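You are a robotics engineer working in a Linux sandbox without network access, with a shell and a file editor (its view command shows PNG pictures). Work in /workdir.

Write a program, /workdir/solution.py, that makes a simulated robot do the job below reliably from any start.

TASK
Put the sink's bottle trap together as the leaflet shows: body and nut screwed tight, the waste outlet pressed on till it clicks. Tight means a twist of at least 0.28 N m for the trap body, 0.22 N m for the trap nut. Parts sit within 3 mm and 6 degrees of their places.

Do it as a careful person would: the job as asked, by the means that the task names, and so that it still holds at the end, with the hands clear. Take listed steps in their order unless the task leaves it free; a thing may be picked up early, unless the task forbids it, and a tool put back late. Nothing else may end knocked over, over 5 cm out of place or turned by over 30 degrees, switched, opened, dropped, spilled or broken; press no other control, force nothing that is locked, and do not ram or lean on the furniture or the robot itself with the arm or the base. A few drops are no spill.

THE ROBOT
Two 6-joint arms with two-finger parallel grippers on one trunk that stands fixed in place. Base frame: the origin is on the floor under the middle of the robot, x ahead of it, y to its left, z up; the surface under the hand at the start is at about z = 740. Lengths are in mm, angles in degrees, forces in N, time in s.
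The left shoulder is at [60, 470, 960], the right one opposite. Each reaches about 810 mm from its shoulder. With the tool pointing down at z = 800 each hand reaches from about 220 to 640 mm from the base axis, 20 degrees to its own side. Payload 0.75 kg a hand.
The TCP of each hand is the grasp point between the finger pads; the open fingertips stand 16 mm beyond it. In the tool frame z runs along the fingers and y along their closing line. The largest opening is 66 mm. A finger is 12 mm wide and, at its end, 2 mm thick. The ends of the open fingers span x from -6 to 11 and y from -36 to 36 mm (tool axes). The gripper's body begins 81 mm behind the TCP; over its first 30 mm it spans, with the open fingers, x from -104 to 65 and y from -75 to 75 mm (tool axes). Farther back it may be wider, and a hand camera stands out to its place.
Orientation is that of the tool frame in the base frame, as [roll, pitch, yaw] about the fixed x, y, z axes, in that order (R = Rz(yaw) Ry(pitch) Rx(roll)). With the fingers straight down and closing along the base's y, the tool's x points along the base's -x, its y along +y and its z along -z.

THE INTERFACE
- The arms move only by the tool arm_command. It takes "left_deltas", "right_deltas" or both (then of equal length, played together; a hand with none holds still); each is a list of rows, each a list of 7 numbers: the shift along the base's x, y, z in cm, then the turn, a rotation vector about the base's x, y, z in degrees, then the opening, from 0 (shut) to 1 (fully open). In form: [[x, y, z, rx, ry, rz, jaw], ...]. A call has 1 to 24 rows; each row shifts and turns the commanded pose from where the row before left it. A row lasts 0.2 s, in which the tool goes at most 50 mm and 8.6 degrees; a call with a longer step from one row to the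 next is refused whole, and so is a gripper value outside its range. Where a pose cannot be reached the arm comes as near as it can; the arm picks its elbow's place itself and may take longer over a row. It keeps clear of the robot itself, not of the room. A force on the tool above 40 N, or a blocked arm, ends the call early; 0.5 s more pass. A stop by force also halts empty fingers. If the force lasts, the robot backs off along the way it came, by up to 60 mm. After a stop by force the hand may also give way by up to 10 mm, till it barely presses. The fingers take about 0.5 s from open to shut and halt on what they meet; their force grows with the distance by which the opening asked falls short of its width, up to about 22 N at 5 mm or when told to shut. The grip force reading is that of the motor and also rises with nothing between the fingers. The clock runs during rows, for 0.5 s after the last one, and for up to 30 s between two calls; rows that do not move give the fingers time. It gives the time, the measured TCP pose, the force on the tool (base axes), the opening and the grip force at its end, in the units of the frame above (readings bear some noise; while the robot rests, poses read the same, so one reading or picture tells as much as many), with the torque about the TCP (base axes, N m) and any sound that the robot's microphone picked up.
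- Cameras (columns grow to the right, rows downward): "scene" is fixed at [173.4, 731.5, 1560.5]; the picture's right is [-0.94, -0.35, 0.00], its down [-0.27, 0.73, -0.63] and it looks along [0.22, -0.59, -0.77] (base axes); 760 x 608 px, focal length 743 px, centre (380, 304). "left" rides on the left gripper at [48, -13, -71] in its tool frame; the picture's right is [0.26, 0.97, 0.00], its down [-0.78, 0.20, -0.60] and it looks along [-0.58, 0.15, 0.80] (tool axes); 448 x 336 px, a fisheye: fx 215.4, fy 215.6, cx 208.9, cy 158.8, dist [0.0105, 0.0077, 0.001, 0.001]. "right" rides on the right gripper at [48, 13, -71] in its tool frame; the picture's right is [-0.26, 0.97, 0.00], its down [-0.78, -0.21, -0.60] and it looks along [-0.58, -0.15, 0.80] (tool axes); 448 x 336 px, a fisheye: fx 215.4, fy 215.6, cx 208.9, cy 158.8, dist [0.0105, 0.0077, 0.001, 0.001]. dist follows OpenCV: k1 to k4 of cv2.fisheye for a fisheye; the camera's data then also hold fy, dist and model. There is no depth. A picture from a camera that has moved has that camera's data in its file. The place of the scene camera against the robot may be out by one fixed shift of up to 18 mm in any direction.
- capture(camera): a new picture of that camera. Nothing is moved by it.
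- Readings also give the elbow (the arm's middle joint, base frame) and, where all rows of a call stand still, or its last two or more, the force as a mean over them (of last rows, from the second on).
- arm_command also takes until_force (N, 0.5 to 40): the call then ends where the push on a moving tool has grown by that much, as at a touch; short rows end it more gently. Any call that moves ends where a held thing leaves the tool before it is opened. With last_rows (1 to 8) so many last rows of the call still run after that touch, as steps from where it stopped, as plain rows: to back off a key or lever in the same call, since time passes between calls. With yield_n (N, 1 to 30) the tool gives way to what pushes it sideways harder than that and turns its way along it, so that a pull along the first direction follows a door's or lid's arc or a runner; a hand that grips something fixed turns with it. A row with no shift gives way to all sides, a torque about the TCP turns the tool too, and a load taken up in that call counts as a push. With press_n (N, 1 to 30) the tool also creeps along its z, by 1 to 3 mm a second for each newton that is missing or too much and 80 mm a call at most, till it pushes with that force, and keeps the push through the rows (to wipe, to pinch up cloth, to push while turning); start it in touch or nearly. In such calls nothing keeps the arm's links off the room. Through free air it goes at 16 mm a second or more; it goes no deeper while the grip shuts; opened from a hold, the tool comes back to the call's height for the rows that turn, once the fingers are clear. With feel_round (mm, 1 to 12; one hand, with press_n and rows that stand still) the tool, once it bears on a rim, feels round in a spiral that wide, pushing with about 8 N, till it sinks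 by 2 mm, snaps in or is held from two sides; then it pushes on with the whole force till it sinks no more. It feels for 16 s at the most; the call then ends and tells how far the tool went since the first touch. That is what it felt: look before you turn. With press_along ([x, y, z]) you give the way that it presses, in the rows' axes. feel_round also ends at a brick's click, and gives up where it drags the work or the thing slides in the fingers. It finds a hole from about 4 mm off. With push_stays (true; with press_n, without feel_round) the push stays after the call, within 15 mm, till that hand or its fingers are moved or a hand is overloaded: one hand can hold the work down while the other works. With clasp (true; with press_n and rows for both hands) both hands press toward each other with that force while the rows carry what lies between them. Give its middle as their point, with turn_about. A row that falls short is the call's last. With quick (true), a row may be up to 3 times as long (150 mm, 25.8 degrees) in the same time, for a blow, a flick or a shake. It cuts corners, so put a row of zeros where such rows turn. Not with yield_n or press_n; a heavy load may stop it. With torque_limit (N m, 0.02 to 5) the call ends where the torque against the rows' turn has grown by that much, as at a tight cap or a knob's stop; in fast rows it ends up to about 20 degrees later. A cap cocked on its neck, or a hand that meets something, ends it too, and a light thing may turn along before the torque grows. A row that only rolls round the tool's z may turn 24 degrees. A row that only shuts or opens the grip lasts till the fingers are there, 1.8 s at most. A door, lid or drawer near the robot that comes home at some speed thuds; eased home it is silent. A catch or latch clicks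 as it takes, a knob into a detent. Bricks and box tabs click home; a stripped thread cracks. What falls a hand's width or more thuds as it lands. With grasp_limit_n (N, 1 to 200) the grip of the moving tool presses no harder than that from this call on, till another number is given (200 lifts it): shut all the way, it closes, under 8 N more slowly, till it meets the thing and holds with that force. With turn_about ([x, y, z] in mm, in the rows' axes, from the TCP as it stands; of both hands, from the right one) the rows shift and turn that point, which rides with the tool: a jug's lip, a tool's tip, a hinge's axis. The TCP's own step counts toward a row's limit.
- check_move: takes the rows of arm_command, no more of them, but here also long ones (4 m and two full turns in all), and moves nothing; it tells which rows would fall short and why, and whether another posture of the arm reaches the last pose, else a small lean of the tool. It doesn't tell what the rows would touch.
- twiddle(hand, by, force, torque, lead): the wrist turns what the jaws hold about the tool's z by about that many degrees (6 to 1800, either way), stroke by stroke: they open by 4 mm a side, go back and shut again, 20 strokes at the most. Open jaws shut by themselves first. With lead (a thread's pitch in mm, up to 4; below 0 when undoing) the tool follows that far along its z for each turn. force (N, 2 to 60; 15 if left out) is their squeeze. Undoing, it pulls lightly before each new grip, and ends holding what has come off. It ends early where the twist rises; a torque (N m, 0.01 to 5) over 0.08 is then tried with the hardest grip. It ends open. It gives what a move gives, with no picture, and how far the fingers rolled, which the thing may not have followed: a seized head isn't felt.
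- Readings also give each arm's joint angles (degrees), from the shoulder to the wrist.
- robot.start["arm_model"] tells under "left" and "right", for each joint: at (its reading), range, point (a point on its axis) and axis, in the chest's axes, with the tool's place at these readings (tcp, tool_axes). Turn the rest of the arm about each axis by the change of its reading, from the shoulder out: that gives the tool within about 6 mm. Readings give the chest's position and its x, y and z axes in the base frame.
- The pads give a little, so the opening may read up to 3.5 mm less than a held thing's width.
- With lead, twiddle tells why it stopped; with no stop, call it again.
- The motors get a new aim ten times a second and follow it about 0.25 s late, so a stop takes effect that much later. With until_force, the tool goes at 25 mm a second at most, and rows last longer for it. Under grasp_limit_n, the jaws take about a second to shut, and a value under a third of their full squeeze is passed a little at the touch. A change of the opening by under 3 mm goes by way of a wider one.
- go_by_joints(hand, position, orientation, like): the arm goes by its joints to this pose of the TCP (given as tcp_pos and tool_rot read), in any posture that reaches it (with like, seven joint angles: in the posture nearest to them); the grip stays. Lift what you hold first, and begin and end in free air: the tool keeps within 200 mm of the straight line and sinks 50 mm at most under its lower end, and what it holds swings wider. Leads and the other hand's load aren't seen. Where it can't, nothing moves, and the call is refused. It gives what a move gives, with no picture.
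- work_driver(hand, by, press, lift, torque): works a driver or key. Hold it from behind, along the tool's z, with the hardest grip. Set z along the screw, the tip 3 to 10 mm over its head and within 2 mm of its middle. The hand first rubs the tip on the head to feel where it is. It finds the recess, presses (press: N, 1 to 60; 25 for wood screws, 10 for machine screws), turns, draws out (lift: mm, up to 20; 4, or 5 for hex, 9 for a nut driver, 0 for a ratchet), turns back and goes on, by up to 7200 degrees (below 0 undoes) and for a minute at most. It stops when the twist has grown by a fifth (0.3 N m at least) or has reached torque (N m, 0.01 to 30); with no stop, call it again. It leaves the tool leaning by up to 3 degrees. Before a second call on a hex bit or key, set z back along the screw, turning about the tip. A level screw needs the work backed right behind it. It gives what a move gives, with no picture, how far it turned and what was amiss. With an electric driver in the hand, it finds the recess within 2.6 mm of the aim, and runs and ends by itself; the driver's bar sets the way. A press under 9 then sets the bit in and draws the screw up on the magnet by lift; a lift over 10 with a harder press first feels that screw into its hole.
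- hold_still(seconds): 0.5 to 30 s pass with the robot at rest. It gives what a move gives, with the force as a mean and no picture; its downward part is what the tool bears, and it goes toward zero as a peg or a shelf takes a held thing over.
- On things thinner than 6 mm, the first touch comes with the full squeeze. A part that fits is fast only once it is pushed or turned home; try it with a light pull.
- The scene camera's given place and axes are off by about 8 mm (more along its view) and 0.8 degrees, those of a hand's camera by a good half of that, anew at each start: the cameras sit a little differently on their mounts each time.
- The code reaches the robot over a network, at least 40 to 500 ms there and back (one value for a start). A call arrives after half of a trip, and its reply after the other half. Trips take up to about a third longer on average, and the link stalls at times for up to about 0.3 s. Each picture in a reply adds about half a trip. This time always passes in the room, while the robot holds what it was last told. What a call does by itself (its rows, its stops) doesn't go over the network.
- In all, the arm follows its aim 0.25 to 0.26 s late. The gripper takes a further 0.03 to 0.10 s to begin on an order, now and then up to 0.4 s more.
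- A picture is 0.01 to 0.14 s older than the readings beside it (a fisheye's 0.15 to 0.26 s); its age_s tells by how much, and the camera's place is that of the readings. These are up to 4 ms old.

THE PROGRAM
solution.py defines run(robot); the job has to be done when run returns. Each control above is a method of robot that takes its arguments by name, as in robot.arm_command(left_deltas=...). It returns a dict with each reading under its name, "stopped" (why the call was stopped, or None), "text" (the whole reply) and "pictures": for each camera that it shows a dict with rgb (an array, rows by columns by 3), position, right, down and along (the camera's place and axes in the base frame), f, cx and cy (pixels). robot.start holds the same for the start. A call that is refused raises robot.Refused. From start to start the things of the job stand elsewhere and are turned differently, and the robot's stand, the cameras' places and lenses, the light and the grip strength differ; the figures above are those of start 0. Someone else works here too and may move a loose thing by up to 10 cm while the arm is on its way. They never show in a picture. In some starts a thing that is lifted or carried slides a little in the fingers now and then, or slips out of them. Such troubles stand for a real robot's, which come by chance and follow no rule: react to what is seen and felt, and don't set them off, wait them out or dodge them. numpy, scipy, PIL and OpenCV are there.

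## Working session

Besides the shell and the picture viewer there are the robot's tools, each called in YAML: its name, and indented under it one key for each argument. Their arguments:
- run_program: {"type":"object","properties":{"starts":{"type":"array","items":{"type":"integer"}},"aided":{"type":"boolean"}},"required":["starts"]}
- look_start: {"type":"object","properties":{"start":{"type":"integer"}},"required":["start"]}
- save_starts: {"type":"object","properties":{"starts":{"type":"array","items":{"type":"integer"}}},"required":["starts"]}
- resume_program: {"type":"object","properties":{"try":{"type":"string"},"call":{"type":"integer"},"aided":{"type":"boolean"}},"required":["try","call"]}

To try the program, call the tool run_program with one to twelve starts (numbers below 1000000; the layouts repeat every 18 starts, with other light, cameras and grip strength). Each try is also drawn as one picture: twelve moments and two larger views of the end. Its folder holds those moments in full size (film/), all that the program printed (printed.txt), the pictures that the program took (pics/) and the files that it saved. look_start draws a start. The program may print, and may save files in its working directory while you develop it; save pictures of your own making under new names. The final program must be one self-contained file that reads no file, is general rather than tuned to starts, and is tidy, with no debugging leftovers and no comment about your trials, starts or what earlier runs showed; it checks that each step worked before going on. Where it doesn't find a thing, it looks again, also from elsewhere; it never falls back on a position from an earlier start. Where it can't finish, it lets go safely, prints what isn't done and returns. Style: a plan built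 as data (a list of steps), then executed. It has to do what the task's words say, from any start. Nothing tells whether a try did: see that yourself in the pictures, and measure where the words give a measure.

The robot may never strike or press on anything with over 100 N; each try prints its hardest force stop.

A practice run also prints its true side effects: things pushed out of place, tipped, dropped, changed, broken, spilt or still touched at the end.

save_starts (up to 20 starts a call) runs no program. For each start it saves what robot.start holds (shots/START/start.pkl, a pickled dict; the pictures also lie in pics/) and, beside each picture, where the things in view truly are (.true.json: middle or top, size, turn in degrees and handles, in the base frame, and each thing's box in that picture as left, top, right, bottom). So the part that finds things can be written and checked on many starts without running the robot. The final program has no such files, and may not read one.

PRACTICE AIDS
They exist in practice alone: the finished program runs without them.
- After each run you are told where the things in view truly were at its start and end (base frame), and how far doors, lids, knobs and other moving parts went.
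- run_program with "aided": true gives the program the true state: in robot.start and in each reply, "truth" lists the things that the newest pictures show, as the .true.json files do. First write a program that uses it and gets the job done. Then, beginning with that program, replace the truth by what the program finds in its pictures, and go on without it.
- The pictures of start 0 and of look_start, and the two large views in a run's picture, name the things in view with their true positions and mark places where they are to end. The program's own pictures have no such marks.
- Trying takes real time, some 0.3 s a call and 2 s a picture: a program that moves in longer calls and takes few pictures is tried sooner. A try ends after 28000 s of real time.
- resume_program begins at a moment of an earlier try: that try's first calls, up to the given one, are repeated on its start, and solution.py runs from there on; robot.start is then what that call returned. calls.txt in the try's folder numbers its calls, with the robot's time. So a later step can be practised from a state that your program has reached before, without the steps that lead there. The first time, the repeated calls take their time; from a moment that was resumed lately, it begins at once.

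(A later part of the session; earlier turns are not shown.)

```bash
cd /workdir && cat src/45_spotting.py src/50_rig.py src/55_bench.py
```

```text
# ---------------------------------------------------------------- finding the parts

TABLE = 740.0
TRAY_FLOOR, TRAY_RIM, STICKS = 4.0, 13.0, 12.0
CELL = 2.5
FLOOR = np.dstack(np.meshgrid(np.arange(150, 800, CELL), np.arange(-550, 650, CELL), TABLE, indexing="ij"))


def usual_lift(name):
    return STICKS if name == "seal" else TRAY_FLOOR / 2


def from_above(view, image, height):
    """A picture laid onto the plane at this height over the table; NaN where it shows nothing."""
    pixels = view.pixels(FLOOR + height * UP)
    return np.where(view.shows(pixels), sample(image.astype(np.float32), pixels), np.float32("nan"))


def ring_scores(view, name):
    """For each cell of the floor, how much the picture looks as if the part's ring stood there (0 to 1)."""
    inner, outer, height, stuff = PARTS[name].ring
    if stuff == STEEL:
        tests = [(-300 * np.abs(view.warmth), inner, outer + 4, np.positive),
                 (view.image[..., 1], outer - 1.5, outer + 1.5, np.abs)]
    else:
        image = view.image @ COLOUR_STEPS[AIR, stuff]
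        tests = [(image, (inner + outer) / 2, beside, np.positive) for beside in (inner - 2, outer + 2)]
    steps = []
    for image, *radii, sense in tests:
        plan = from_above(view, image, usual_lift(name) + height)
        for angle in np.radians(np.arange(0, 360, 22.5)):
            on, off = (cv2.warpAffine(plan, np.c_[np.eye(2), np.array([np.cos(angle), np.sin(angle)]) * r / CELL],
                                      plan.shape[::-1], borderValue=np.nan) for r in radii)
            steps.append(np.fmax(sense(on - off) / (np.abs(on - off) + 20), -0.1))
    return np.maximum(np.mean(steps, 0), 0)


def amid_table(view):
    """The cells of the floor round which this picture shows a fair share of table or tray."""
    warmth = from_above(view, view.warmth, 0)
    ground, shown = (cv2.blur(np.float32(m), (41, 41)) for m in ((warmth > WOOD) | (warmth < BLUE), np.isfinite(warmth)))
    return ground > 0.3 * shown + 0.02


def best_cells(score, count):
    peaks = np.flatnonzero((score == cv2.dilate(score, np.ones((15, 15)))) & (score > 0))
    return FLOOR.reshape(-1, 3)[peaks[np.argsort(-score.flat[peaks])[:count]]]


def sighting(view, name, foot):
    """How well the picture bears out the part standing near a place, and where its ring's middle then is."""
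    thing, height = Thing(solids_of(name)[:1], shift(*foot + usual_lift(name) * UP)), PARTS[name].ring[2]
    shifts = grid((4.5, 1.5), (4.5, 1.5), (0, 1))
    thing.pose = shift(*shifts[search(view, thing, shifts).argmax()]) @ thing.pose
    fit([view], [thing], [(thing, thing.pose @ shift(z=height), [2, 2, 1, 6, 6, 4])], reaches=(2.5, 1.5))
    share, count = agreement(view, thing)
    return share * min(1.0, count / 20), on_axis(thing.pose, height)


def plain_sightings(views):
    """(view, name, the ring's middle in the camera's frame) for parts that single pictures show plainly."""
    seen = []
    for name in ("cup", "seal", "body", "pipe", "washer", "nut"):
        found = [(view, *sighting(view, name, foot)) for view in views
                 for foot in best_cells(ring_scores(view, name) * amid_table(view), 2)]
        found = [(view, share, point) for view, share, point in found if share > 0.62]
        groups = [[f for f in found if norm(f[2] - point) < 40] for _, _, point in found]
        best = max(groups, key=lambda group: sum(share - 0.55 for _, share, _ in group), default=[])
        seen += [(view, name, apply(inv(view.pose), point)) for view, _, point in best]
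    return seen


def candidates(views, name, allowed):
    """(how sure, foot) of the places where all these pictures together may show the part standing."""
    found = []
    for foot in best_cells(allowed * sum(ring_scores(view, name) ** 2 for view in views), 5):
        ring = foot + (usual_lift(name) + PARTS[name].ring[2]) * UP + grid((15, 15), (15, 15), (0, 1))[None]
        near = sorted((v for v in views if v.shows(v.pixels(ring)).mean() > 0.7),
                      key=lambda v: norm(v.pose[:3, 3] - foot))[:5]
        seen = sorted((sighting(view, name, foot) for view in near), key=lambda s: -s[0])[:max(2, len(near) - 1)]
        if seen:
            shares, points = zip(*seen)
            found.append(((sum(shares) + 0.15) / (len(seen) + 0.4), np.r_[np.median(points, 0)[:2], TABLE]))
    return found


def calibrate(arms, views, seen):
    """Finds the joint offsets with which all pictures agree on where the parts stand.

    seen lists (view, name, the ring's middle in the camera's frame).
    """
    names = sorted({name for _, name, _ in seen})
    first = np.array([[*np.median([apply(v.pose, p)[:2] for v, n, p in seen if n == name], 0),
                       TABLE + usual_lift(name) + PARTS[name].ring[2]] for name in names])

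    def residuals(x):
        for arm, offset in zip(arms, x[:12].reshape(2, 6)):
            arm.offset = offset
        drift = []
        for view in views:
            tool = view.arm.forward(view.joints + view.arm.offset)
            view.pose = tool @ view.arm.mount
            drift.append((tool - view.arm.forward(view.joints))[:3, 3] / 12)
        places = dict(zip(names, first + x[12:].reshape(-1, 3)))
        errors = [(apply(inv(view.pose), places[name]) - point, point) for view, name, point in seen]
        errors = np.concatenate([(e - 0.85 * (e @ unit(p)) * unit(p)) * 200 / norm(p) for e, p in errors] + drift)
        return errors, np.ones(len(errors))

    spread = np.r_[np.tile([1.5, 1.5, 2, 4, 3, 4], 2), np.tile([50, 50, 2], len(names))]
    x = np.zeros(len(spread))
    for scale in (20, 8, 4, 2):
        x, _ = solve(residuals, x, spread, scale)
    residuals(x)
# ---------------------------------------------------------------- the robot

# Boxes round the gripper in the tool frame: rail, fisheye camera, its stalk, camera housing, its bracket, wrist.
HAND_BOXES = [((-18, -75, -111), (20, 75, -70)), ((40, -26, -95), (68, 26, -63)), ((20, -20, -111), (50, 20, -81)),
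              ((-110, -23, -145), (-55, 23, -92)), ((-55, -20, -140), (-18, 20, -105)),
              ((-32, -35, -230), (32, 35, -111))]
FINGER_BOXES = [((-6, 0, 2), (11, 8, 16)), ((-12, 1, -14), (15, 15, 2)), ((-19, 3, -34), (19, 22, -14)),
                ((-27, 5, -70), (27, 26, -34))]


def corners_of(box, count=2):
    return np.array(np.meshgrid(*np.linspace(*box, count).T)).reshape(3, -1).T


HAND_POINTS = np.vstack([corners_of(box, 3) for box in HAND_BOXES])


def clearance(tool, opening, obstacles, load=None):
    """The gap that the hand, with a load (points in the tool frame), leaves to these points and to the table."""
    boxes = [on_finger(box, opening, sign) for box in FINGER_BOXES for sign in (1, -1)] + HAND_BOXES
    if load is not None:
        boxes.append((load.min(0), load.max(0)))
    low, high = np.sort(boxes, 1).transpose(1, 0, 2)
    near = apply(inv(tool), obstacles[norm(obstacles - on_axis(tool, -70), axis=1) < 210])[:, None]
    gaps = norm(np.maximum(0, np.maximum(low - near, near - high)), axis=2)
    return min(gaps.min(initial=60), apply(tool, HAND_POINTS)[:, 2].min() - TABLE - TRAY_FLOOR)


class Rig:
    """The robot with its two arms and their cameras."""

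    def __init__(self, robot):
        self.robot = robot
        self.arms = [Arm(self, "left"), Arm(self, "right")]
        self.heard = ""
        for arm in self.arms:
            arm.mount, _ = find_mount(View(robot.start["pictures"][arm.side]), arm.reading, arm.width)

    def other(self, arm):
        return self.arms[arm is self.arms[0]]

    def call(self, control, **arguments):
        reply = getattr(self.robot, control)(**arguments)
        for arm in self.arms:
            arm.read(reply)
        self.heard += str(reply.get("sound", ""))
        return reply

    def look(self, arm):
        view = View(self.robot.capture(camera=arm.side)["pictures"][arm.side])
        view.arm, view.joints, view.pose = arm, arm.joints, arm.pose @ arm.mount
        whole = view.clear.copy()
        for hand in self.arms:
            for piece in FINGER_PIECES:
                for sign in (1, -1):
                    view.hide(apply(hand.pose, on_finger(piece, hand.width, sign)), 2 if hand is arm else 5)
        view.judge_colours(whole > view.clear)
        for box in HAND_BOXES:
            view.hide(apply(self.other(arm).pose, corners_of(box)), 5)
        #D keep(self, view)
        return view
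# ---------------------------------------------------------------- what stands on the table

TRAYS = ((250, 190), (250, 170))
LEAFLET_HEIGHT, LEAFLET_SLOPE = 270.0, 2.8
ROBOT_FRONT = np.array([(150.0, y, z) for y in range(-560, 561, 20) for z in (815, 835)])
SEARCH_ORDER = ("seal", "nut", "cup", "pipe", "body", "washer", "outlet", "sieve")


def disc(size):
    return cv2.getStructuringElement(cv2.MORPH_ELLIPSE, (int(size / CELL) | 1,) * 2)


def cell_of(point):
    return tuple(np.clip(np.round((point[:2] - FLOOR[0, 0, :2]) / CELL).astype(int), 0, np.subtract(FLOOR.shape[:2], 1)))


def ground_shares(views):
    """For each cell of the floor, the shares of the pictures that show it as wood and as tray."""
    warmth = np.array([from_above(view, view.warmth, TRAY_RIM / 2) for view in views])
    shown = np.maximum(np.isfinite(warmth).sum(0), 1)
    return (warmth > WOOD).sum(0) / shown, (warmth < BLUE).sum(0) / shown


def find_tray(blue):
    """The corners (column, row) of the tray-sized rectangle that is most blue inside and least so outside."""
    found = []
    for size, angle in product(TRAYS, range(0, 180, 2)):
        pattern = np.zeros((151, 151), np.float32)
        for border, value in ((24, -1), (0, 1), (-24, 0.1)):
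            box = cv2.boxPoints(((75, 75), tuple(np.add(size, border) / CELL), angle))
            cv2.fillConvexPoly(pattern, np.int32(np.round(box)), value)
        _, score, _, middle = cv2.minMaxLoc(cv2.filter2D(np.float32(blue), -1, pattern, borderType=cv2.BORDER_CONSTANT))
        found.append((score / pattern.clip(0).sum(), (middle, tuple(np.divide(size, CELL)), angle)))
    return cv2.boxPoints(max(found)[1])


def find_spout(views, thing, others=()):
    """Turns the thing about its axis till its spout is where the pictures show it."""
    spout = Thing([pair for pair in thing.solids if pair[0] is SHAPES["body"][1]], thing.pose)
    rest = Thing([pair for pair in thing.solids if pair[0] is not SHAPES["body"][1]], thing.pose)

    def score(pose):
        spout.pose = pose
        seen = [agreement(view, spout, [rest, *others]) for view in views]
        return sum((share - 0.25) * np.sqrt(count) for share, count in seen)

    thing.pose = max((thing.pose @ turn(z=angle) for angle in range(0, 360, 4)), key=score)


class Stack(Thing):
    """The cup with the parts that are on it so far."""

    def __init__(self, pose):
        super().__init__([], pose)
        self.seats = {}
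        self.seat("cup", 0.0)

    def seat(self, name, height):
        self.seats[name] = height
        self.solids = [pair for part, z in self.seats.items() for pair in solids_of(part, shift(z=z))]

    @property
    def top(self):
        return max(z + SHAPES[part][0].height for part, z in self.seats.items())


class Bench:
    """The table with its trays, the leaflet, the loose parts and the stack."""

    def __init__(self, views):
        self.parts, self.stack = {}, None
        wood, blue = ground_shares(views)
        self.tray = np.zeros(wood.shape, np.uint8)
        self.tray_headings, rims = [], []
        for _ in TRAYS:
            box = find_tray((blue - wood) * (self.tray == 0))
            cv2.fillConvexPoly(self.tray, np.int32(np.round(box)), len(self.tray_headings) + 1)
            corners = np.c_[box[:, ::-1] * CELL, np.full(4, TRAY_RIM)] + FLOOR[0, 0]
            sides = np.roll(corners, -1, 0) - corners
            self.tray_headings.append(bearing(min(sides, key=norm)))
            rims += [np.linspace(corner, corner + side, 30) for corner, side in zip(corners, sides)]
        bare = cv2.morphologyEx(np.uint8((wood > 0.25) | (self.tray > 0)), cv2.MORPH_OPEN, disc(15))
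        self.table = cv2.morphologyEx(np.pad(bare, 50), cv2.MORPH_CLOSE, np.ones((41, 41)))[50:-50, 50:-50]
        behind = (self.table == 0) & (FLOOR[..., 0] > 450)
        height = cv2.dilate(np.cumsum(behind, 0) * CELL * LEAFLET_SLOPE, np.ones((1, 15)))[::2, ::8]
        leaflet = (FLOOR[::2, ::8] + height[..., None] * UP)[(height > 0) & (height < LEAFLET_HEIGHT)]
        self.fixtures = np.vstack([ROBOT_FRONT, leaflet, *rims])

    def floor_at(self, point):
        return np.r_[point[:2], TABLE + TRAY_FLOOR * (self.tray[cell_of(point)] > 0)]

    def level_spots(self, radius):
        """Points of the table and of the trays' floors that are level this far round."""
        level = (cv2.erode(np.uint8(self.tray > 0), disc(2 * radius + 12))
                 | cv2.erode(self.table & (self.tray == 0), disc(2 * radius)))
        return np.array([self.floor_at(point) for point in FLOOR[::4, ::4][level[::4, ::4] > 0]])

    def things(self, but=None):
        return [thing for thing in (*self.parts.values(), self.stack) if thing not in (None, but)]

    def obstacles(self, but=None):
        return np.vstack([self.fixtures] + [thing.skin() for thing in self.things(but)])

    def find(self, views, names, least):
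        """Enters the parts that the pictures show at least so surely; gives the likeliest places of the others."""
        if not views:
            return {name: [] for name in names}
        bare, doubtful = sum(ground_shares(views)), {}
        for name in (name for name in SEARCH_ORDER if name in names):
            allowed = self.table * (1.0 if name in ("seal", "washer") else 1.15 - cv2.blur(bare, (13, 13)))
            for thing in self.things():
                allowed = allowed * (norm(FLOOR[..., :2] - thing.pose[:2, 3], axis=2) > 35)
            found = sorted(candidates(views, name, allowed), key=lambda candidate: -candidate[0])
            sure, foot = found[0] if found else (0, None)
            #D say('  find', name, '%.2f' % sure, foot, err(name, foot))
            if sure >= least:
                thing = Thing(solids_of(name), shift(*foot + STICKS * UP if name == "seal" else self.floor_at(foot)))
                if name == "body":
                    find_spout(sorted(views, key=lambda view: norm(on_axis(view.pose, 200) - foot))[:6], thing)
                    #D say('  spout', err(name, thing.pose))
                self.parts[name] = thing
            else:
                doubtful[name] = [foot for _, foot in found]
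        return doubtful
```

```bash
cd /workdir && cat src/60_handling.py
```

```text
# ---------------------------------------------------------------- looking, picking up and carrying

# Tool poses (x, y, z, heading, tilt) from which the left hand's camera covers its share of the table.
LOOKOUTS = [(430, 440, 960, -100, -20), (490, 420, 960, -70, -20), (380, 150, 940, -90, 5), (350, 110, 950, -50, 10),
            (310, 50, 960, 90, -25), (410, 100, 950, 100, -25), (450, 260, 960, 30, -15), (340, 230, 950, -20, -20)]
MIRROR_Y = 80
TILTS = (0, 8, 16, 24, 31)
LEAST_GAP, GOOD_GAP = 7.0, 25.0
Grasp = namedtuple("Grasp", "cost arm tilt heading goal_heading")


def holding_pose(name, foot, heading, tilt):
    """The tool pose that holds a part standing at this point."""
    height = PARTS[name].grip + (6 * np.sin(np.radians(tilt)) if name == "washer" else 0)
    return tool_pose(foot + height * UP, heading, tilt) @ shift(*-(ON_AXIS if name in ("body", "nut") else TIPS))


def opening_for(name):
    return np.clip(PARTS[name].width + 18, 45, MAX_OPENING)


def upright(pose, height=0.0):
    """The pose stood upright about the point at this height on its axis."""
    return nudged(pose, np.r_[swing(pose[:3, 2], UP), 0, 0, 0], on_axis(pose, height))


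class Handler:
    """Finds parts and moves them about without touching anything else."""

    def __init__(self, robot):
        self.rig = Rig(robot)
        self.bench = None

    def obstacles(self, arm, but=None):
        other_hand = apply(self.rig.other(arm).pose, HAND_POINTS)
        return np.vstack([self.bench.obstacles(but), other_hand]) if self.bench else other_hand

    def travel(self, arm, goal):
        """Moves through free air to a pose, no higher than the things on the table demand."""
        obstacles = self.obstacles(arm, arm.load)
        load = Thing(arm.load.solids, arm.grip).skin() if arm.load else None
        lowest = TIPS[None] if load is None else load

        def gap(tool):
            return min(clearance(tool, arm.width if arm.load else arm.opening, obstacles, load),
                       apply(tool, lowest)[:, 2].min() - TABLE)

        ends = [(pose, gap(pose)) for pose in (arm.pose, goal)]
        options = []
        for level in min(arm.pose[2, 3], goal[2, 3]) + np.arange(0, 300, 20):
            raised = [arm.joints_for(arm.within_reach(shift(z=level - pose[2, 3]) @ pose))
                      for pose, _ in ends if level > pose[2, 3] + 1]
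            corners = np.clip([arm.joints, *raised, arm.joints_for(goal)], JOINT_LOW - 3, JOINT_HIGH + 3)
            path = [q for a, b in zip(corners, corners[1:])
                    for q in np.linspace(a, b, int(np.abs((b - a) / (3, 3, 4, 7, 5, 7)).max()) + 2)]
            spare = min(gap(tool) - min(GOOD_GAP, *(g - 4 + 0.25 * norm((tool - pose)[:3, 3]) for pose, g in ends))
                        for tool in (arm.forward(q + arm.offset) for q in path))
            options.append((spare, path))
            if spare >= 0 or level > 1060:
                break
        #D say('  travel', arm.side, goal[:3, 3], 'level %.0f' % level, 'spare %.0f' % max(o[0] for o in options), 'ends %.0f %.0f' % (ends[0][1], ends[1][1]))
        arm.follow(max(options, key=lambda option: option[0])[1][1:], 45.0)

    def park(self, arm):
        rest = tool_pose((300, 380 * np.sign(arm.shoulder[1]), 1000), 0, -15)
        if norm((arm.pose - rest)[:3, 3]) > 25:
            self.travel(arm, rest)

    def look_round(self, arm):
        """Pictures of this arm's share of the table."""
        self.park(self.rig.other(arm))
        views = []
        for x, y, z, heading, tilt in LOOKOUTS:
            side = np.sign(arm.shoulder[1])
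            pose = tool_pose((x, MIRROR_Y + side * (y - MIRROR_Y), z), side * heading, tilt)
            while clearance(pose, MAX_OPENING, self.obstacles(arm)) < GOOD_GAP and pose[2, 3] < 1060:
                pose = arm.within_reach(shift(z=20) @ pose)
            self.travel(arm, pose)
            views.append(self.rig.look(arm))
        self.park(arm)
        return views + [self.rig.look(arm)]

    def look_at(self, point):
        """Pictures of one place, from three sides."""
        arm = min(self.rig.arms, key=lambda arm: arm.reach_to(point))
        self.park(self.rig.other(arm))
        views = []
        for turned in (-50, 0, 50):
            for height in (120, 170, 270):
                pose = arm.within_reach(tool_pose(point, arm.heading_to(point) + turned) @ shift(70, 0, -height))
                if clearance(pose, MAX_OPENING, self.obstacles(arm)) >= GOOD_GAP and arm.inverse(pose)[4] > 15:
                    if arm.slack(pose) > 0 and arm.allows([pose]):
                        self.travel(arm, pose)
                        views.append(self.rig.look(arm))
                    break
        return views

    def survey(self):
        """Calibrates the arms on what their cameras show, and maps the table."""
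        views = [view for arm in self.rig.arms for view in self.look_round(arm)]
        seen = plain_sightings(views)
        if any(sum(view.arm is arm for view, _, _ in seen) < 4 for arm in self.rig.arms):
            raise Failed("too few parts are in view")
        calibrate(self.rig.arms, views, seen)
        #D say('offsets', [(a.offset, sum(v.arm is a for v, _, _ in seen)) for a in self.rig.arms])
        self.bench = Bench(views)
        self.find_parts(list(PARTS), views)

    def find_parts(self, names, views):
        """Enters these parts in the map; where the pictures leave doubt, it takes closer ones."""
        doubtful = self.bench.find(views, names, 0.64)
        for name, places in doubtful.items():
            for place in places[:3]:
                if name not in self.bench.parts:
                    self.bench.find(self.look_at(place), [name], 0.56)
        missing = [name for name in names if name not in self.bench.parts]
        if missing:
            raise Failed(f"no {' and no '.join(missing)} can be seen standing on the table")

    def find_again(self, name):
        """Looks for a part that isn't where it was."""
        last = self.bench.floor_at(self.bench.parts.pop(name).pose[:3, 3]) if name in self.bench.parts else None
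        if last is None or self.bench.find(self.look_at(last), [name], 0.66):
            self.find_parts([name], [view for arm in self.rig.arms for view in self.look_round(arm)])

    def sight_part(self, arm, name, reach):
        """Corrects a loose part's pose from a close picture; tells whether the part was there."""
        view, known = self.rig.look(arm), self.bench.parts[name]
        thing, others, height = Thing(known.solids, known.pose), self.bench.things(known), PARTS[name].ring[2]
        shifts = grid((reach, 1), (reach, 1), (2, 2))
        thing.pose = shift(*shifts[search(view, thing, shifts, others).argmax()]) @ thing.pose
        fit([view], [thing], [(thing, thing.pose @ shift(z=height), [1.2, 1.2, 6, 5, 5, 3])], others)
        seen = agreement(view, thing, others)[0] > 0.55
        #D say('  sight', name, 'moved', on_axis(thing.pose, height) - on_axis(known.pose, height), err(name, thing.pose), 'q %.2f %d' % agreement(view, thing, others)); pic(name, view, [thing])
        if seen:
            known.pose = thing.pose
        return seen

    def best_heading(self, arm, name, foot, tilt, rise, obstacles, turns):
        """(cost, heading) of the best way to hold a part at this foot, coming from so much higher."""
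        options = [(np.inf, 0.0)]
        for turned in turns:
            heading = arm.heading_to(foot) + turned
            low = holding_pose(name, foot, heading, tilt)
            high = shift(z=rise) @ low
            if min(arm.slack(low), arm.slack(high)) > 0 and arm.joints_for(low)[4] > 13:
                gap = min(clearance(pose, opening_for(name), obstacles) for pose in (low, (low + high) / 2, high))
                if gap >= LEAST_GAP:
                    stretch = max(0, 42 - arm.joints_for(high)[2]) / 12
                    options.append((abs(turned) / 70 + max(0, GOOD_GAP - gap) ** 2 / 60 + stretch, heading))
        return min(options)

    def grasps(self, name, foot, goal, rise, tilts=TILTS):
        """The ways, best first, to take a part from this foot to a goal onto which it is lowered by rise."""
        bench, found = self.bench, []
        obstacles = bench.obstacles(bench.parts.get(name))
        at_goal = obstacles[norm(obstacles[:, :2] - goal[:2], axis=1) > 35]
        for arm in self.rig.arms:
            turns = np.arange(-160, 161, 16)
            if name == "seal" and foot[2] > bench.floor_at(foot)[2] + 4:
                sticks = bench.tray_headings[int(bench.tray[cell_of(foot)]) - 1]
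                turns = turns[np.abs(wrap(2 * (arm.heading_to(foot) + turns - sticks))) < 50]
            if name == "body":
                turns = turns[np.abs(wrap(arm.heading_to(foot) + turns - bearing(bench.parts[name].pose[:, 0]))) < 115]
            for tilt in tilts:
                put, goal_heading = self.best_heading(arm, name, goal, tilt, rise, at_goal, range(-60, 61, 20))
                if put < np.inf:
                    clear = SHAPES[name][0].height - PARTS[name].grip + 25
                    take, heading = self.best_heading(arm, name, foot, tilt, clear, obstacles, turns)
                    found.append(Grasp(take + put + tilt / 10, arm, tilt, heading, goal_heading))
        return sorted((grasp for grasp in found if grasp.cost < np.inf), key=lambda grasp: grasp.cost)

    def pick(self, name, grasp):
        """Picks a part up; tells whether it still stood where the grasp was planned."""
        arm, thing, part = grasp.arm, self.bench.parts[name], PARTS[name]
        clear = SHAPES[name][0].height - part.grip

        def above(gap):
            return holding_pose(name, upright(thing.pose, part.grip)[:3, 3] + gap * UP, grasp.heading, grasp.tilt)

        self.park(self.rig.other(arm))
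        arm.opening = MAX_OPENING
        self.travel(arm, above(clear + 25))
        if not self.sight_part(arm, name, 16):
            return False
        arm.opening = opening_for(name)
        arm.line(above(clear + 8), 8)
        arm.settle(above(clear + 8), within=1.5)
        if not self.sight_part(arm, name, 4):
            return False
        arm.line(above(1), 5)
        arm.settle(above(0))
        arm.set_jaws(0)
        #D say('  shut', name, arm.width, 'miss', (arm.pose - above(0))[:3, 3], 'F', arm.force)
        arm.load, arm.grip = thing, inv(arm.pose) @ thing.pose
        arm.grip[1, 3] -= on_axis(arm.grip, part.grip)[1]
        self.check_hold(arm, name)
        arm.line(above(15), 5)
        self.check_hold(arm, name)
        return True

    @staticmethod
    def check_hold(arm, name):
        if abs(arm.width - PARTS[name].width) > 3.5:
            raise Failed(f"the {name} is not in the fingers")

    def carrier(self, name):
        return next((arm for arm in self.rig.arms if arm.load and arm.load is self.bench.parts.get(name)), None)

    def fetch(self, name, goal, rise, tilts=TILTS):
        """Gets a part into a hand that can take it to the goal, by way of a free spot if no hand reaches both."""
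        for _ in range(6):
            if name not in self.bench.parts:
                self.find_again(name)
            foot = self.bench.parts[name].pose[:3, 3]
            spot, grasp = None, self.first_allowed(name, foot, self.grasps(name, foot, goal, rise, tilts))
            if not grasp:
                spot, grasp = self.stopover(name, foot, goal, rise, tilts)
            #D say('  grasp', name, grasp.arm.side, 'cost %.1f tilt %d heading %.0f goal %.0f' % (grasp.cost, *grasp[2:]), 'spot', spot, tr(name))
            if not self.pick(name, grasp):
                self.find_again(name)
            elif spot is None:
                return grasp
            else:
                self.set_down(grasp.arm, name, spot, grasp.goal_heading)
        raise Failed(f"the {name} could not be picked up")

    def first_allowed(self, name, foot, grasps):
        for grasp in grasps:
            self.park(self.rig.other(grasp.arm))
            if grasp.arm.allows([holding_pose(name, foot, grasp.heading, grasp.tilt)]):
                return grasp
        return None

    def stopover(self, name, foot, goal, rise, tilts):
        """A free spot from which the part can be taken to its goal, and the grasp that gets it there."""
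        spots = self.bench.level_spots(SHAPES[name][0].radius + 8)
        for thing in self.bench.things(self.bench.parts[name]):
            spots = spots[norm(spots[:, None, :2] - thing.skin()[::3, :2], axis=2).min(1) > 75]
        spots = spots[np.argsort(np.max([arm.reach_to(spots) for arm in self.rig.arms], 0) + (spots[:, 0] < 290) * 500)]
        for spot in spots[:400:4]:
            if self.grasps(name, spot, goal, rise, tilts):
                grasp = self.first_allowed(name, foot, self.grasps(name, foot, spot, 20))
                if grasp:
                    return spot, grasp
        raise Failed(f"no hand can get at the {name}")

    @staticmethod
    def carrying_pose(arm, foot, heading, axis=UP):
        """The tool pose that stands the load at this foot along an axis."""
        to_tool = inv(arm.grip)
        return shift(*foot) @ turn(*swing(UP, axis)) @ turn(z=heading + 90 - bearing(to_tool[:, 1])) @ to_tool

    @staticmethod
    def touch_down(arm, depth):
        """Sinks by about this depth, till the load rests on something."""
        arm.sink(depth + 1)
        for _ in range(6):
            if arm.force[2] > 4.5:
                break
            arm.sink(2.5)

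    def let_go(self, arm, opening, rise):
        arm.ease()
        if arm.load:
            arm.load.pose = upright(arm.pose @ arm.grip)
        arm.load = None
        try:
            arm.set_jaws(opening)
        except Failed:
            arm.set_jaws(opening)
        arm.line(arm.within_reach(shift(z=rise) @ arm.pose), 10)

    def set_down(self, arm, name, foot, heading):
        """Stands the held part on the table."""
        self.travel(arm, self.carrying_pose(arm, foot + 20 * UP, heading))
        self.check_hold(arm, name)
        arm.line(arm.swung_up(self.carrying_pose(arm, foot, heading), arm.grip[:3, 3], 6), 5)
        self.touch_down(arm, 5)
        self.let_go(arm, opening_for(name), SHAPES[name][0].height - PARTS[name].grip + 20)
        if not self.sight_part(arm, name, 8):
            self.find_again(name)
```

```bash
cd /workdir && cat src/70_assembly.py src/90_plan.py; for f in dev/main.py dev/hooks.py dev/build.py dev/lg.sh dev/vv.py dev/ld.py dev/t8.py solution.py; do echo "#### $f"; cat $f; done
```

```text
# ---------------------------------------------------------------- putting the trap together

SCREWING_REACH = 562.0
STROKE = 320.0
SIDE_TILT, SIDE_HEIGHT, SIDE_POINT = 74.0, 33.0, np.array([2.5, 0.0, 7.0])
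SIDE_WAY = ((70, 90), (60, 20), (36, 4), (0, 0))


def side_pose(arm, foot, back=0.0, up=0.0):
    """The tool pose that holds the cup from the side, or one on the way there."""
    heading = arm.heading_to(foot)
    return tool_pose(foot + apply(turn(z=heading), (-back, 0, SIDE_HEIGHT + up)), heading, SIDE_TILT) @ shift(*-SIDE_POINT)


class Fitter(Handler):
    """The steps of the job."""

    def lift_for_holder(self, holder, foot, obstacles):
        """How far the stack has to be lifted off this foot for that hand to get at the cup."""
        for lift in range(26, 110, 12):
            poses = [side_pose(holder, foot + lift * UP, *stage) for stage in SIDE_WAY]
            if all(holder.slack(pose) > 0 and holder.joints_for(pose)[4] < -10
                   and clearance(pose, MAX_OPENING, obstacles) > 11 for pose in poses):
                return lift
        return np.inf

    def choose_site(self):
        """A level place with room round it where one hand can screw while the other holds."""
        bench, arms = self.bench, self.rig.arms
        cup = bench.parts["cup"]
        spots = bench.level_spots(46)
        reach = np.array([arm.reach_to(spots) for arm in arms])
        usable = (spots[:, 0] >= 350) & (reach.min(0) < SCREWING_REACH - 8) & (reach.min(0) > 330) & (reach.max(0) < 760)
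        spots, reach = spots[usable], reach[:, usable]
        cost = np.maximum(reach - 540, 0).sum(0) / 45 + (spots[:, 0] < 365) * 0.5
        nearest = np.argmin([arm.reach_to(bench.parts["body"].pose[:3, 3]) for arm in arms])
        cost += 2.0 * (reach[nearest] > SCREWING_REACH)
        for thing in bench.things(cup):
            gap = norm(spots[:, None, :2] - thing.skin()[:, :2], axis=2).min(1)
            cost += (np.maximum(100 - gap, 0) / 25) ** 2 + 50 * (gap < 48)
        obstacles, options = bench.obstacles(cup), []
        for k in np.argsort(cost)[:120:2]:
            lift = self.lift_for_holder(arms[reach[:, k].argmax()], spots[k], obstacles)
            options.append((cost[k] + lift / 30, k))
        if min(options, default=(np.inf,))[0] > 50:
            raise Failed("there is no room on the table to work in")
        #D say('site', spots[min(options)[1]], 'cost %.1f %.1f' % (cost[min(options)[1]], min(options)[0]), 'reach', reach[:, min(options)[1]])
        return spots[min(options)[1]]

    def stand_cup(self):
        """Stands the cup where both hands can work on it."""
        site = self.choose_site()
        grasp = self.fetch("cup", site, 20)
        self.set_down(grasp.arm, "cup", site, grasp.goal_heading)
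        if norm(self.bench.parts["cup"].pose[:2, 3] - site[:2]) > 15:
            raise Failed("the cup doesn't stand where it was put")
        self.bench.stack = Stack(self.bench.parts.pop("cup").pose)

    def sight_load(self, view, name):
        """Corrects how the held part sits in the fingers."""
        arm, others = view.arm, [self.bench.stack]
        thing, tips = arm.load, arm.pose @ shift(*TIPS)
        thing.pose = arm.pose @ arm.grip
        shifts = grid((6, 0.5), (1, 0.5), (8, 1)) @ tips[:3, :3].T
        score = search(view, thing, shifts, others) - 0.004 * norm(shifts, axis=1)
        thing.pose = shift(*shifts[score.argmax()]) @ thing.pose
        fit([view], [thing], [(thing, tips, [1, 3, 3, 1.5, 0.6, 1.5])], others)
        #D d = inv(arm.pose) @ thing.pose @ inv(arm.grip); say('  load', name, 'change', turn_of(d), apply(d, TIPS) - TIPS, 'q %.2f %d' % agreement(view, thing, others))
        arm.grip = inv(arm.pose) @ thing.pose
        view.around = [Thing(thing.solids, thing.pose)]

    def sight_stack(self, arm, views, reach, depth, load=None):
        """Corrects the stack's pose, off by up to reach sideways and depth in height, from one more picture."""
        stack, view = self.bench.stack, self.rig.look(arm)
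        if load:
            self.sight_load(view, load)
        #D before = on_axis(stack.pose, stack.top)
        if not views:
            stack.pose = upright(stack.pose, stack.top)
        shifts = grid((reach, 0.8), (reach, 0.8), (depth, 2))
        score = search(view, stack, shifts) - 0.001 * norm(shifts, axis=1)
        stack.pose = shift(*shifts[score.argmax()]) @ stack.pose
        fit([*views, view], [stack],
            [(stack, stack.pose @ shift(z=stack.top), [0.4, 0.4, 4, 3, 3, min(depth, 2)])]
            + [(earlier, earlier.pose, [0.08, 0.08, 0.1, 0.15, 0.15, 0.15]) for earlier in views])
        views.append(view)
        #D say('  stack moved', on_axis(stack.pose, stack.top) - before, err('cup', stack.pose), 'q', *['%.2f/%d' % agreement(v, stack) for v in views], 'rel' if load else '', self.offset_of_load(arm) if load else '', true_pose(load)[:3, 3] - true_pose('cup')[:3, 3] if load and 'cup' in S['truth'] else ''); pic(load or 'stack', view, [stack, *view.around])
        return agreement(view, stack)[0]

    def offset_of_load(self, arm):
        """Where the load's foot is from the stack's foot, with z along the stack."""
        stack = self.bench.stack
        return apply(turn(*swing(stack.pose[:3, 2], UP)), (arm.pose @ arm.grip - stack.pose)[:3, 3])

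    def put_on(self, name, rim, seat, tilts=TILTS):
        """Fetches a part, leads its foot past a rim and lowers it onto its seat; returns the arm, still holding."""
        stack = self.bench.stack
        grasp = self.fetch(name, on_axis(stack.pose, seat), stack.top - seat + 22, tilts)
        arm, views = grasp.arm, []

        def at(height):
            return self.carrying_pose(arm, on_axis(stack.pose, height), grasp.goal_heading, stack.pose[:3, 2])

        def height():
            return self.offset_of_load(arm)[2]

        ahead = apply(turn(z=grasp.goal_heading), (PARTS[name].ahead, 0, 0))
        self.travel(arm, arm.within_reach(shift(*ahead) @ at(stack.top + 24)))
        self.check_hold(arm, name)
        if self.sight_stack(arm, views, 14, 6, name) < 0.4:
            raise Failed("the stack is not where it was")
        if rim < stack.top - 5:
            arm.line(at(stack.top + 10), 8)
            self.sight_stack(arm, views, 2, 1, name)
            arm.settle(at(stack.top + 8), arm.grip[:3, 3], 1.5)
        for _ in range(6):
            arm.line(arm.swung_up(at(rim - 1), arm.grip[:3, 3], 14), 6)
            self.sight_stack(arm, views, 2 if views else 8, 1, name)
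            arm.sink(height() - rim - 6)
            arm.settle(at(rim - 1), arm.grip[:3, 3], 1.0, gap=5)
            self.sight_stack(arm, views, 0, 1, name)
            arm.settle(at(rim - 1), arm.grip[:3, 3], 0.6, gap=5)
            #D say('  hover', self.offset_of_load(arm))
            arm.sink(height() - rim + 6)
            #D say('  entered', self.offset_of_load(arm), 'rim', rim, 'F', arm.force)
            if height() < max(rim - 3.5, seat + 2):
                break
            arm.sink(3)
            #D say('  again', self.offset_of_load(arm), 'F', arm.force); self.sight_stack(arm, [], 3, 0.3, name)
            if height() < rim - 3.5:
                break
            views = []
        else:
            raise Failed(f"the {name} doesn't go on")
        if height() > seat + 14:
            arm.line(at(seat + 9), 4, learn=False)
            #D say('  down', self.offset_of_load(arm), 'F', arm.force)
        if height() > seat + 3:
            arm.settle(at(seat), arm.grip[:3, 3], 1.5, gap=height() - seat)
        self.touch_down(arm, height() - seat)
        #D self.rig.look(arm); say('  seated', self.offset_of_load(arm), 'F', arm.force, tr(name, 'cup'))
        if abs(height() - seat) > 12:
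            raise Failed(f"the {name} doesn't go down to its seat")
        stack.seat(name, height() if abs(height() - seat) > 2 else seat)
        del self.bench.parts[name]
        return arm

    def leave_stack(self, arm, name):
        """Lets go of a part on the stack and looks whether it stays in its place."""
        stack = self.bench.stack
        self.let_go(arm, opening_for(name), stack.top - stack.seats[name] - PARTS[name].grip + 14)
        arm.set_jaws(MAX_OPENING)
        views = []
        self.sight_stack(arm, views, 10, 0.5)
        #D part = Thing(solids_of(name), stack.pose @ shift(z=stack.seats[name])); say('  left', name, 'q %.2f %d' % agreement(views[0], part, [stack]), tr(name, 'cup'))

    def insert(self, name, rim, seat):
        self.leave_stack(self.put_on(name, rim, seat), name)

    def press_on(self, name, rim, rest, seat):
        arm = self.put_on(name, rim, rest)
        self.rig.heard = ""
        arm.press(32, till="click")
        #D self.rig.look(arm); say('  pressed', self.offset_of_load(arm), self.rig.heard, tr(name, 'pipe', 'cup'))
        self.bench.stack.seat(name, seat)
        self.leave_stack(arm, name)

    def screwing_arm(self):
        return min(self.rig.arms, key=lambda arm: arm.reach_to(self.bench.stack.pose[:3, 3]))

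    def axis_pose(self, arm, height, rolled):
        """The tool on the stack's axis with its tips at this height and the wrist rolled that far."""
        stack = self.bench.stack
        return (shift(*on_axis(stack.pose, height)) @ turn(*swing(UP, stack.pose[:3, 2]))
                @ tool_pose((0, 0, 0), arm.heading_to(stack.pose[:3, 3]) - rolled) @ shift(*-ON_AXIS))

    def rolled(self, arm):
        """How far the hand is turned clockwise from facing away from its shoulder."""
        return wrap(arm.heading_to(arm.pose[:3, 3]) + 90 - bearing(arm.pose[:, 1]))

    def grip_from_above(self, arm, height):
        arm.line(self.axis_pose(arm, height + 0.5, self.rolled(arm)), 6)
        arm.settle(self.axis_pose(arm, height, self.rolled(arm)), ON_AXIS, 1.0)
        arm.set_jaws(0)

    def screw_on(self, name, rim, rest, seat, tilts):
        """Sets a part on its thread and turns it down; pressing keeps the cup from turning along."""
        stack = self.bench.stack
        arm = self.put_on(name, rim, rest, tilts)
        if arm.pose[2, 2] > -0.997:
            self.leave_stack(arm, name)
            arm = self.screwing_arm()
            self.park(self.rig.other(arm))
            arm.opening = MAX_OPENING
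            self.travel(arm, self.axis_pose(arm, stack.top + 14, -STROKE / 2))
            self.sight_stack(arm, [], 14, 6)
            self.grip_from_above(arm, stack.seats[name] + PARTS[name].grip)
        arm.load = None
        for _ in range(5):
            self.check_hold(arm, name)
            arm.press(14)
            before = arm.pose[2, 3]
            arm.roll(STROKE / 2 - self.rolled(arm))
            #D self.rig.look(arm); say('  stroke drop %.1f' % (before - arm.pose[2, 3]), 'F', arm.force, 'Mz', arm.moment[2], tr(name, 'cup'))
            arm.ease()
            stack.seat(name, max(seat, stack.seats[name] - np.clip(before - arm.pose[2, 3], 0, 2.7)))
            stack.pose = shift(*(apply(arm.pose, ON_AXIS) - stack.pose[:3, 3])[:2]) @ upright(stack.pose)
            self.let_go(arm, MAX_OPENING, 0)
            arm.roll(-STROKE / 2 - self.rolled(arm))
            self.sight_stack(arm, [], 4, 0.3)
            if _ < 4:
                self.grip_from_above(arm, stack.seats[name] + PARTS[name].grip)
        arm.line(arm.within_reach(self.axis_pose(arm, stack.top + 14, self.rolled(arm))), 10)

    def tighten(self, name, height, twist):
        """Lifts the stack by a screwed part and twists that against the other hand, which holds the cup."""
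        stack, arm = self.bench.stack, self.screwing_arm()
        holder, views = self.rig.other(arm), []
        self.park(holder)
        for rolled in (-120, 0, 120):
            self.travel(arm, self.axis_pose(arm, stack.top + 14, rolled))
            self.sight_stack(arm, views, 0 if views else 14, 1 if views else 6)
        find_spout(views, stack)
        #D say('  spout', err('body', stack.pose @ shift(z=56)))
        foot = stack.pose[:3, 3].copy()
        lift = self.lift_for_holder(holder, self.bench.floor_at(foot), self.bench.obstacles(stack))
        #D say('  lift', lift)
        if lift == np.inf:
            raise Failed("there is no room to hold the cup")
        facing = arm.heading_to(foot) + 180
        arm.roll(np.clip(wrap(facing - bearing(stack.pose[:, 0])), -168, 168) - self.rolled(arm))
        self.sight_stack(arm, [], 2, 0.5)
        self.grip_from_above(arm, stack.seats[name] + height)
        #D say('  gripped', arm.width)
        arm.load, arm.grip = stack, inv(arm.pose) @ stack.pose
        arm.line(arm.within_reach(shift(z=lift) @ arm.pose), 6)
        arm.roll(wrap(facing - holder.heading_to(foot)) - 20 - self.rolled(arm))
        arm.roll(8)
        friction = arm.moment[2]
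        stack.pose = arm.pose @ arm.grip
        self.hold_cup(holder)
        reached = 0.0
        for _ in range(25):
            arm.roll(3)
            reached = max(reached, arm.moment[2] - friction)
            #D say('   twist Mz %.2f fr %.2f lag %.2f' % (arm.moment[2], friction, arm.aim[5] - arm.joints[5]), 'holder', holder.moment[2], arm.width, holder.width)
            if reached >= twist + 0.14:
                break
        #D self.rig.look(holder); say('  twisted', tr(name, 'body', 'cup'))
        arm.ease()
        self.release_cup(holder)
        arm.line(shift(*foot + 5 * UP - (arm.pose @ arm.grip)[:3, 3]) @ arm.pose, 5)
        self.touch_down(arm, 4)
        self.let_go(arm, MAX_OPENING, stack.top - stack.seats[name] - height + 14)
        self.sight_stack(arm, [], 8, 2)
        if reached < twist + 0.03:
            raise Failed(f"the {name} is not tight")

    def hold_cup(self, arm):
        stack, views = self.bench.stack, []
        arm.opening = MAX_OPENING
        self.travel(arm, side_pose(arm, stack.pose[:3, 3], *SIDE_WAY[0]))
        for stage in SIDE_WAY[1:-1]:
            arm.line(side_pose(arm, stack.pose[:3, 3], *stage), 12)
            self.sight_stack(arm, views, 3 if views else 14, 2 if views else 10)
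        arm.settle(side_pose(arm, stack.pose[:3, 3], *SIDE_WAY[-2]), SIDE_POINT, 1.5)
        arm.line(side_pose(arm, stack.pose[:3, 3]), 6)
        arm.settle(side_pose(arm, stack.pose[:3, 3]), SIDE_POINT, 1.2)
        arm.set_jaws(0)
        #D say('  holder', arm.width, arm.force)
        self.check_hold(arm, "cup")

    def release_cup(self, arm):
        foot = self.bench.stack.pose[:3, 3]
        self.let_go(arm, MAX_OPENING, 0)
        for stage in SIDE_WAY[1::-1]:
            arm.line(side_pose(arm, foot, *stage), 10)
        self.park(arm)
# ---------------------------------------------------------------- the plan

# Heights are those of the part's foot over the cup's: where it meets the rim, rests at first and sits in the end.
Step = namedtuple("Step", "title action details")
PLAN = [
    Step("find the parts", Fitter.survey, {}),
    Step("stand the cup ready", Fitter.stand_cup, {}),
    Step("lay the seal on the cup", Fitter.insert, dict(name="seal", rim=66, seat=52)),
    Step("screw the body on", Fitter.screw_on, dict(name="body", rim=66, rest=65, seat=56, tilts=(0,))),
    Step("tighten the body", Fitter.tighten, dict(name="body", height=50, twist=0.28)),
    Step("put the pipe in", Fitter.insert, dict(name="pipe", rim=140, seat=96)),
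    Step("slide the washer down the pipe", Fitter.insert, dict(name="washer", rim=196, seat=139)),
    Step("screw the nut on", Fitter.screw_on, dict(name="nut", rim=175, rest=139, seat=126, tilts=TILTS)),
    Step("tighten the nut", Fitter.tighten, dict(name="nut", height=9, twist=0.22)),
    Step("press the outlet on", Fitter.press_on, dict(name="outlet", rim=196, rest=188, seat=179)),
    Step("put the sieve in", Fitter.insert, dict(name="sieve", rim=222, seat=198)),
]
#### dev/main.py
from hooks import *
import traceback
def main(robot,state=None,last=99):
    robot=Spy(robot); first=0
    if state:
        job,s=pickle.load(open(f'/workdir/runs/{state[0]}/state_{state[1]}.pkl','rb')); S.update(s); job.rig.robot=robot; first=state[1]
    else: job=Fitter(robot); pickle.dump(robot.start,open('start.pkl','wb'))
    for k,step in list(enumerate(PLAN))[first:last]:
        say(f'=== {k} {step.title} t={S["t"]:.0f} cpu={time.process_time():.0f}'); save(job,k)
        try: sol.carry_out(job,step) if hasattr(sol,'carry_out') else step.action(job,**step.details)
        except Exception: say(traceback.format_exc()[-700:]); print('failed at',k); return
    say(f'=== END t={S["t"]:.0f} cpu={time.process_time():.0f}')
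#### dev/hooks.py
import os; os.environ['OPENBLAS_NUM_THREADS']='1'
import sys, pickle, time; sys.path[:0]=['/workdir/build','/workdir/dev']
import sol; from sol import *
cv2.setNumThreads(1); np.set_printoptions(suppress=True,linewidth=200,precision=1)
S=dict(calls=0,truth={},pics=0,t=0,n=0); LIVE=dict(on=False,pic=None)
def say(*a):
    if not LIVE['on']: return LIVE.get('quiet') or print(*a)
    with open('dbg.txt','a') as f: print(f"[{S['calls']}]",*a,file=f)
SKIP=('left_','right_','chest','left joints','right joints','text','truth','pictures','time_s','taken')
class Spy:
    def __init__(s,r):
        s._r=r; s.start=r.start; s.Refused=r.Refused; s._note(r.start); LIVE['on']=True
    def _note(s,r):
        for t in r.get('truth',[]):
            k=t['name'].split()[-1]+('' if 'tray' not in t['name'] else 'L' if min(t['size'][:2])>180 else 'R'); S['truth'][k]=dict(t,call=S['calls'])
    def __getattr__(s,n):
        if n.startswith('__'): raise AttributeError(n)
        def f(**kw):
            r=getattr(s._r,n)(**kw); S['calls']+=1; s._note(r); S['t']=r.get('time_s',S['t'])
            x={k:v for k,v in r.items() if not k.startswith(SKIP) and v}
            if n=='check_move':
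                if 'every row is in reach' not in r['text']: say('  CHECK',r['text'][:200].replace('\n',' '))
            elif x: say('  REPLY',n,x)
            if n=='capture': LIVE['pic']=r['pictures'][kw['camera']]
            with open('calls.pkl','ab') as fh: pickle.dump((S['calls'],n,kw,{k:v for k,v in r.items() if k!='pictures'}),fh)
            return r
        return f
def keep(rig,v):
    if not LIVE['on']: return
    with open('log.pkl','ab') as f: pickle.dump(dict(pic=LIVE['pic'],pose=v.pose,clear=np.packbits(v.clear),cam=v.arm.side,call=S['calls'],truth=dict(S['truth']),joints=[a.joints for a in rig.arms],width=[a.width for a in rig.arms],tool=v.arm.pose,grip=v.arm.grip,load=v.arm.load),f)
def save(job,name):
    r=job.rig.robot; job.rig.robot=None; pickle.dump((job,dict(S)),open(f'state_{name}.pkl','wb')); job.rig.robot=r
def draw(view,things,others=(),scale=3,size=None,center=None):
    im=cv2.resize(np.ascontiguousarray(np.clip(view.image[...,2::-1],0,255).astype(np.uint8)),None,fx=scale,fy=scale,interpolation=cv2.INTER_CUBIC); al=[]
    for th,c in zip(things,[(0,255,0),(255,0,255),(0,255,255),(255,255,0)]*4):
        uv=view.edges(th,[*things,*others],3).pixels; al.append(uv)
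        for u in np.round((uv+.5)*scale-1).astype(int): im[max(u[1],0):u[1]+2,max(u[0],0):u[0]+2]=c
    if size:
        al=np.vstack(al+[np.zeros((0,2))]); c=view.pixels(center) if center is not None else (al.min(0)+al.max(0))/2 if len(al) else view.centre
        im=cv2.getRectSubPix(im,(size,size),tuple(np.round(c*scale)+.5))
    return np.ascontiguousarray(im[::-1,::-1])
def pic(tag,view,things):
    if LIVE['on']:
        im=draw(view,things,scale=2,size=400); cv2.putText(im,f"{S['calls']} {tag}",(4,16),0,.55,(0,255,255),2); cv2.imwrite(f"v{S['calls']:04d}.jpg",im)
def tr(*ns):
    return ' | '.join(f"{n} {np.array(t['centre'][:2])} z{t['foot_top_z'][0]:.0f} yaw{t['yaw']:.0f} t{t['tilt']}"+'(old)'*(t.get('call',0)<S['calls']) for n in ns if (t:=S['truth'].get(n)))
def true_pose(n,truth=None):
    t=(truth or S['truth'])[n]; return shift(*t['centre'][:2],t['foot_top_z'][0])@turn(z=t['yaw'])@shift(-14.5*(n=='body'))
def err(n,p):
    if n not in S['truth'] or p is None: return ''
    T=true_pose(n); return f"err {p-T[:3,3]}" if p.ndim==1 else f"err {p[:3,3]-T[:3,3]} tilt {swing(UP,p[:3,2])[:2]}"+(f" yaw {wrap(bearing(p[:,0])-bearing(T[:,0])):.0f}" if n=='body' else '')
def view_of(e):
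    v=View(e['pic']); v.pose=e['pose'].copy(); w=v.clear; c=e['clear']; v.clear=c.copy() if c.ndim==2 else np.unpackbits(c).reshape(w.shape); v.judge_colours(w>v.clear); return v
def moves(a,q0,aims):
    with open('moves.pkl','ab') as f: pickle.dump(dict(call=S['calls'],side=a.side,by=sys._getframe(2).f_code.co_name,a0=a.aim,q0=q0,aims=np.array(aims),q=a.joints,sag=a.sag.copy(),F=a.force,load=a.load is not None),f)
for _k in 'moves say keep save pic tr err S true_pose'.split(): setattr(sol,_k,globals()[_k])
#### dev/build.py
import glob, os, re
os.makedirs('/workdir/build',exist_ok=True)
text='\n\n'.join(open(f).read() for f in sorted(glob.glob('/workdir/src/[0-9]*.py')))
open('/workdir/build/sol.py','w').write(re.sub(r'(?m)^(\s*)#D ',r'\1',text))
open('/workdir/build/final.py','w').write(re.sub(r'(?m)^ *#D .*\n','',text))
#### dev/lg.sh
# lg.sh run from to [exclude-regex]
awk -F'[][]' -v a=$2 -v b=$3 '/^\[/{k=$2} k>=a&&k<=b' /workdir/runs/$1/dbg.txt | grep -v "${4:-settle}\|File \|\^\^" | sed 's/  */ /g; s/\[ /[/g; s/ \]/]/g' | cut -c1-${5:-170}
#### dev/vv.py
import sys,glob,cv2,numpy as np,os
# vv.py run:call,call,a-b ...  -> view/s.png
for f in glob.glob('/workdir/view/*'): os.remove(f)
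ims=[]
for a in sys.argv[1:]:
    d,cs=a.split(':'); F={int(f[-8:-4]):f for f in glob.glob(f'/workdir/runs/{d}/v[0-9]*.jpg')}
    for c in cs.split(','):
        ks=[max(F)] if c=='last' else [k for k in sorted(F) if int(c.split('-')[0])<=k<=int(c.split('-')[-1])]
        ims+=[cv2.imread(F[k]) for k in ks]
n=min(4,len(ims)); ims+=[0*ims[0]]*(-len(ims)%n)
cv2.imwrite('/workdir/view/s.png',np.vstack([np.hstack(ims[i:i+n]) for i in range(0,len(ims),n)]))
#### dev/ld.py
import pickle, numpy as np, cv2, sys
sys.path.insert(0,'/workdir/dev')
from tile import tile
def load(d,n='log'):
    out=[]
    with open(d+f'/{n}.pkl','rb') as f:
        while True:
            try: out.append(pickle.load(f))
            except (EOFError,pickle.UnpicklingError): break
    return out
def bgr(e): return np.ascontiguousarray((e['pic'] if 'pic' in e else e)['rgb'][...,::-1])
def calls(d):
    out={}
    with open(d+'/calls.pkl','rb') as f:
        while True:
            try: c=pickle.load(f); out[c[0]]=c[1:]
            except (EOFError,pickle.UnpicklingError): break
    return out
#### dev/t8.py
from sv import *
g,V,T=survey_views(19); H=Fitter.__new__(Fitter); H.rig=g
H.first_allowed=lambda n,f,G:G[0] if G else None
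for s in STARTS[6:]:
    t=time.time(); H.bench=B=pickle.load(open(f'/tmp/bench{s}.pkl','rb')); site=H.choose_site(); out=f'  {s}:'
    for n,seat,top,fin in[('cup',0,0,0),('seal',52,66,52),('body',65,66,56),('pipe',96,140,96),('washer',139,196,139),('nut',139,196,126),('outlet',188,196,179),('sieve',198,222,198)]:
        f=B.parts[n].pose[:3,3]; a=(site+seat*UP,top-seat+22,(0,) if n=='body' else TILTS); G=H.grasps(n,f,*a)
        if not G:
            try: sp,G=H.stopover(n,f,*a); out+=f' VIA{sp[:2]}{G.arm.side[0]}{G.tilt}/{G.cost:.0f}'; G=H.grasps(n,sp,*a)
            except Failed as e: out+=f' FAIL {n}'
        if G: G=G[0]; out+=f' {n[:3]} {G.arm.side[0]}{G.tilt}/{G.cost:.0f}'
        del B.parts[n]
        if n=='cup': B.stack=Stack(shift(*site)@turn(z=max(g.arms,key=lambda a:a.reach_to(site)).heading_to(site)))
        else: B.stack.seat(n,fin)
    print(out,'%.0fs'%(time.time()-t))
#### solution.py
import sys; sys.path.insert(0,'/workdir/dev')
from main import *
def run(robot): main(robot)
```

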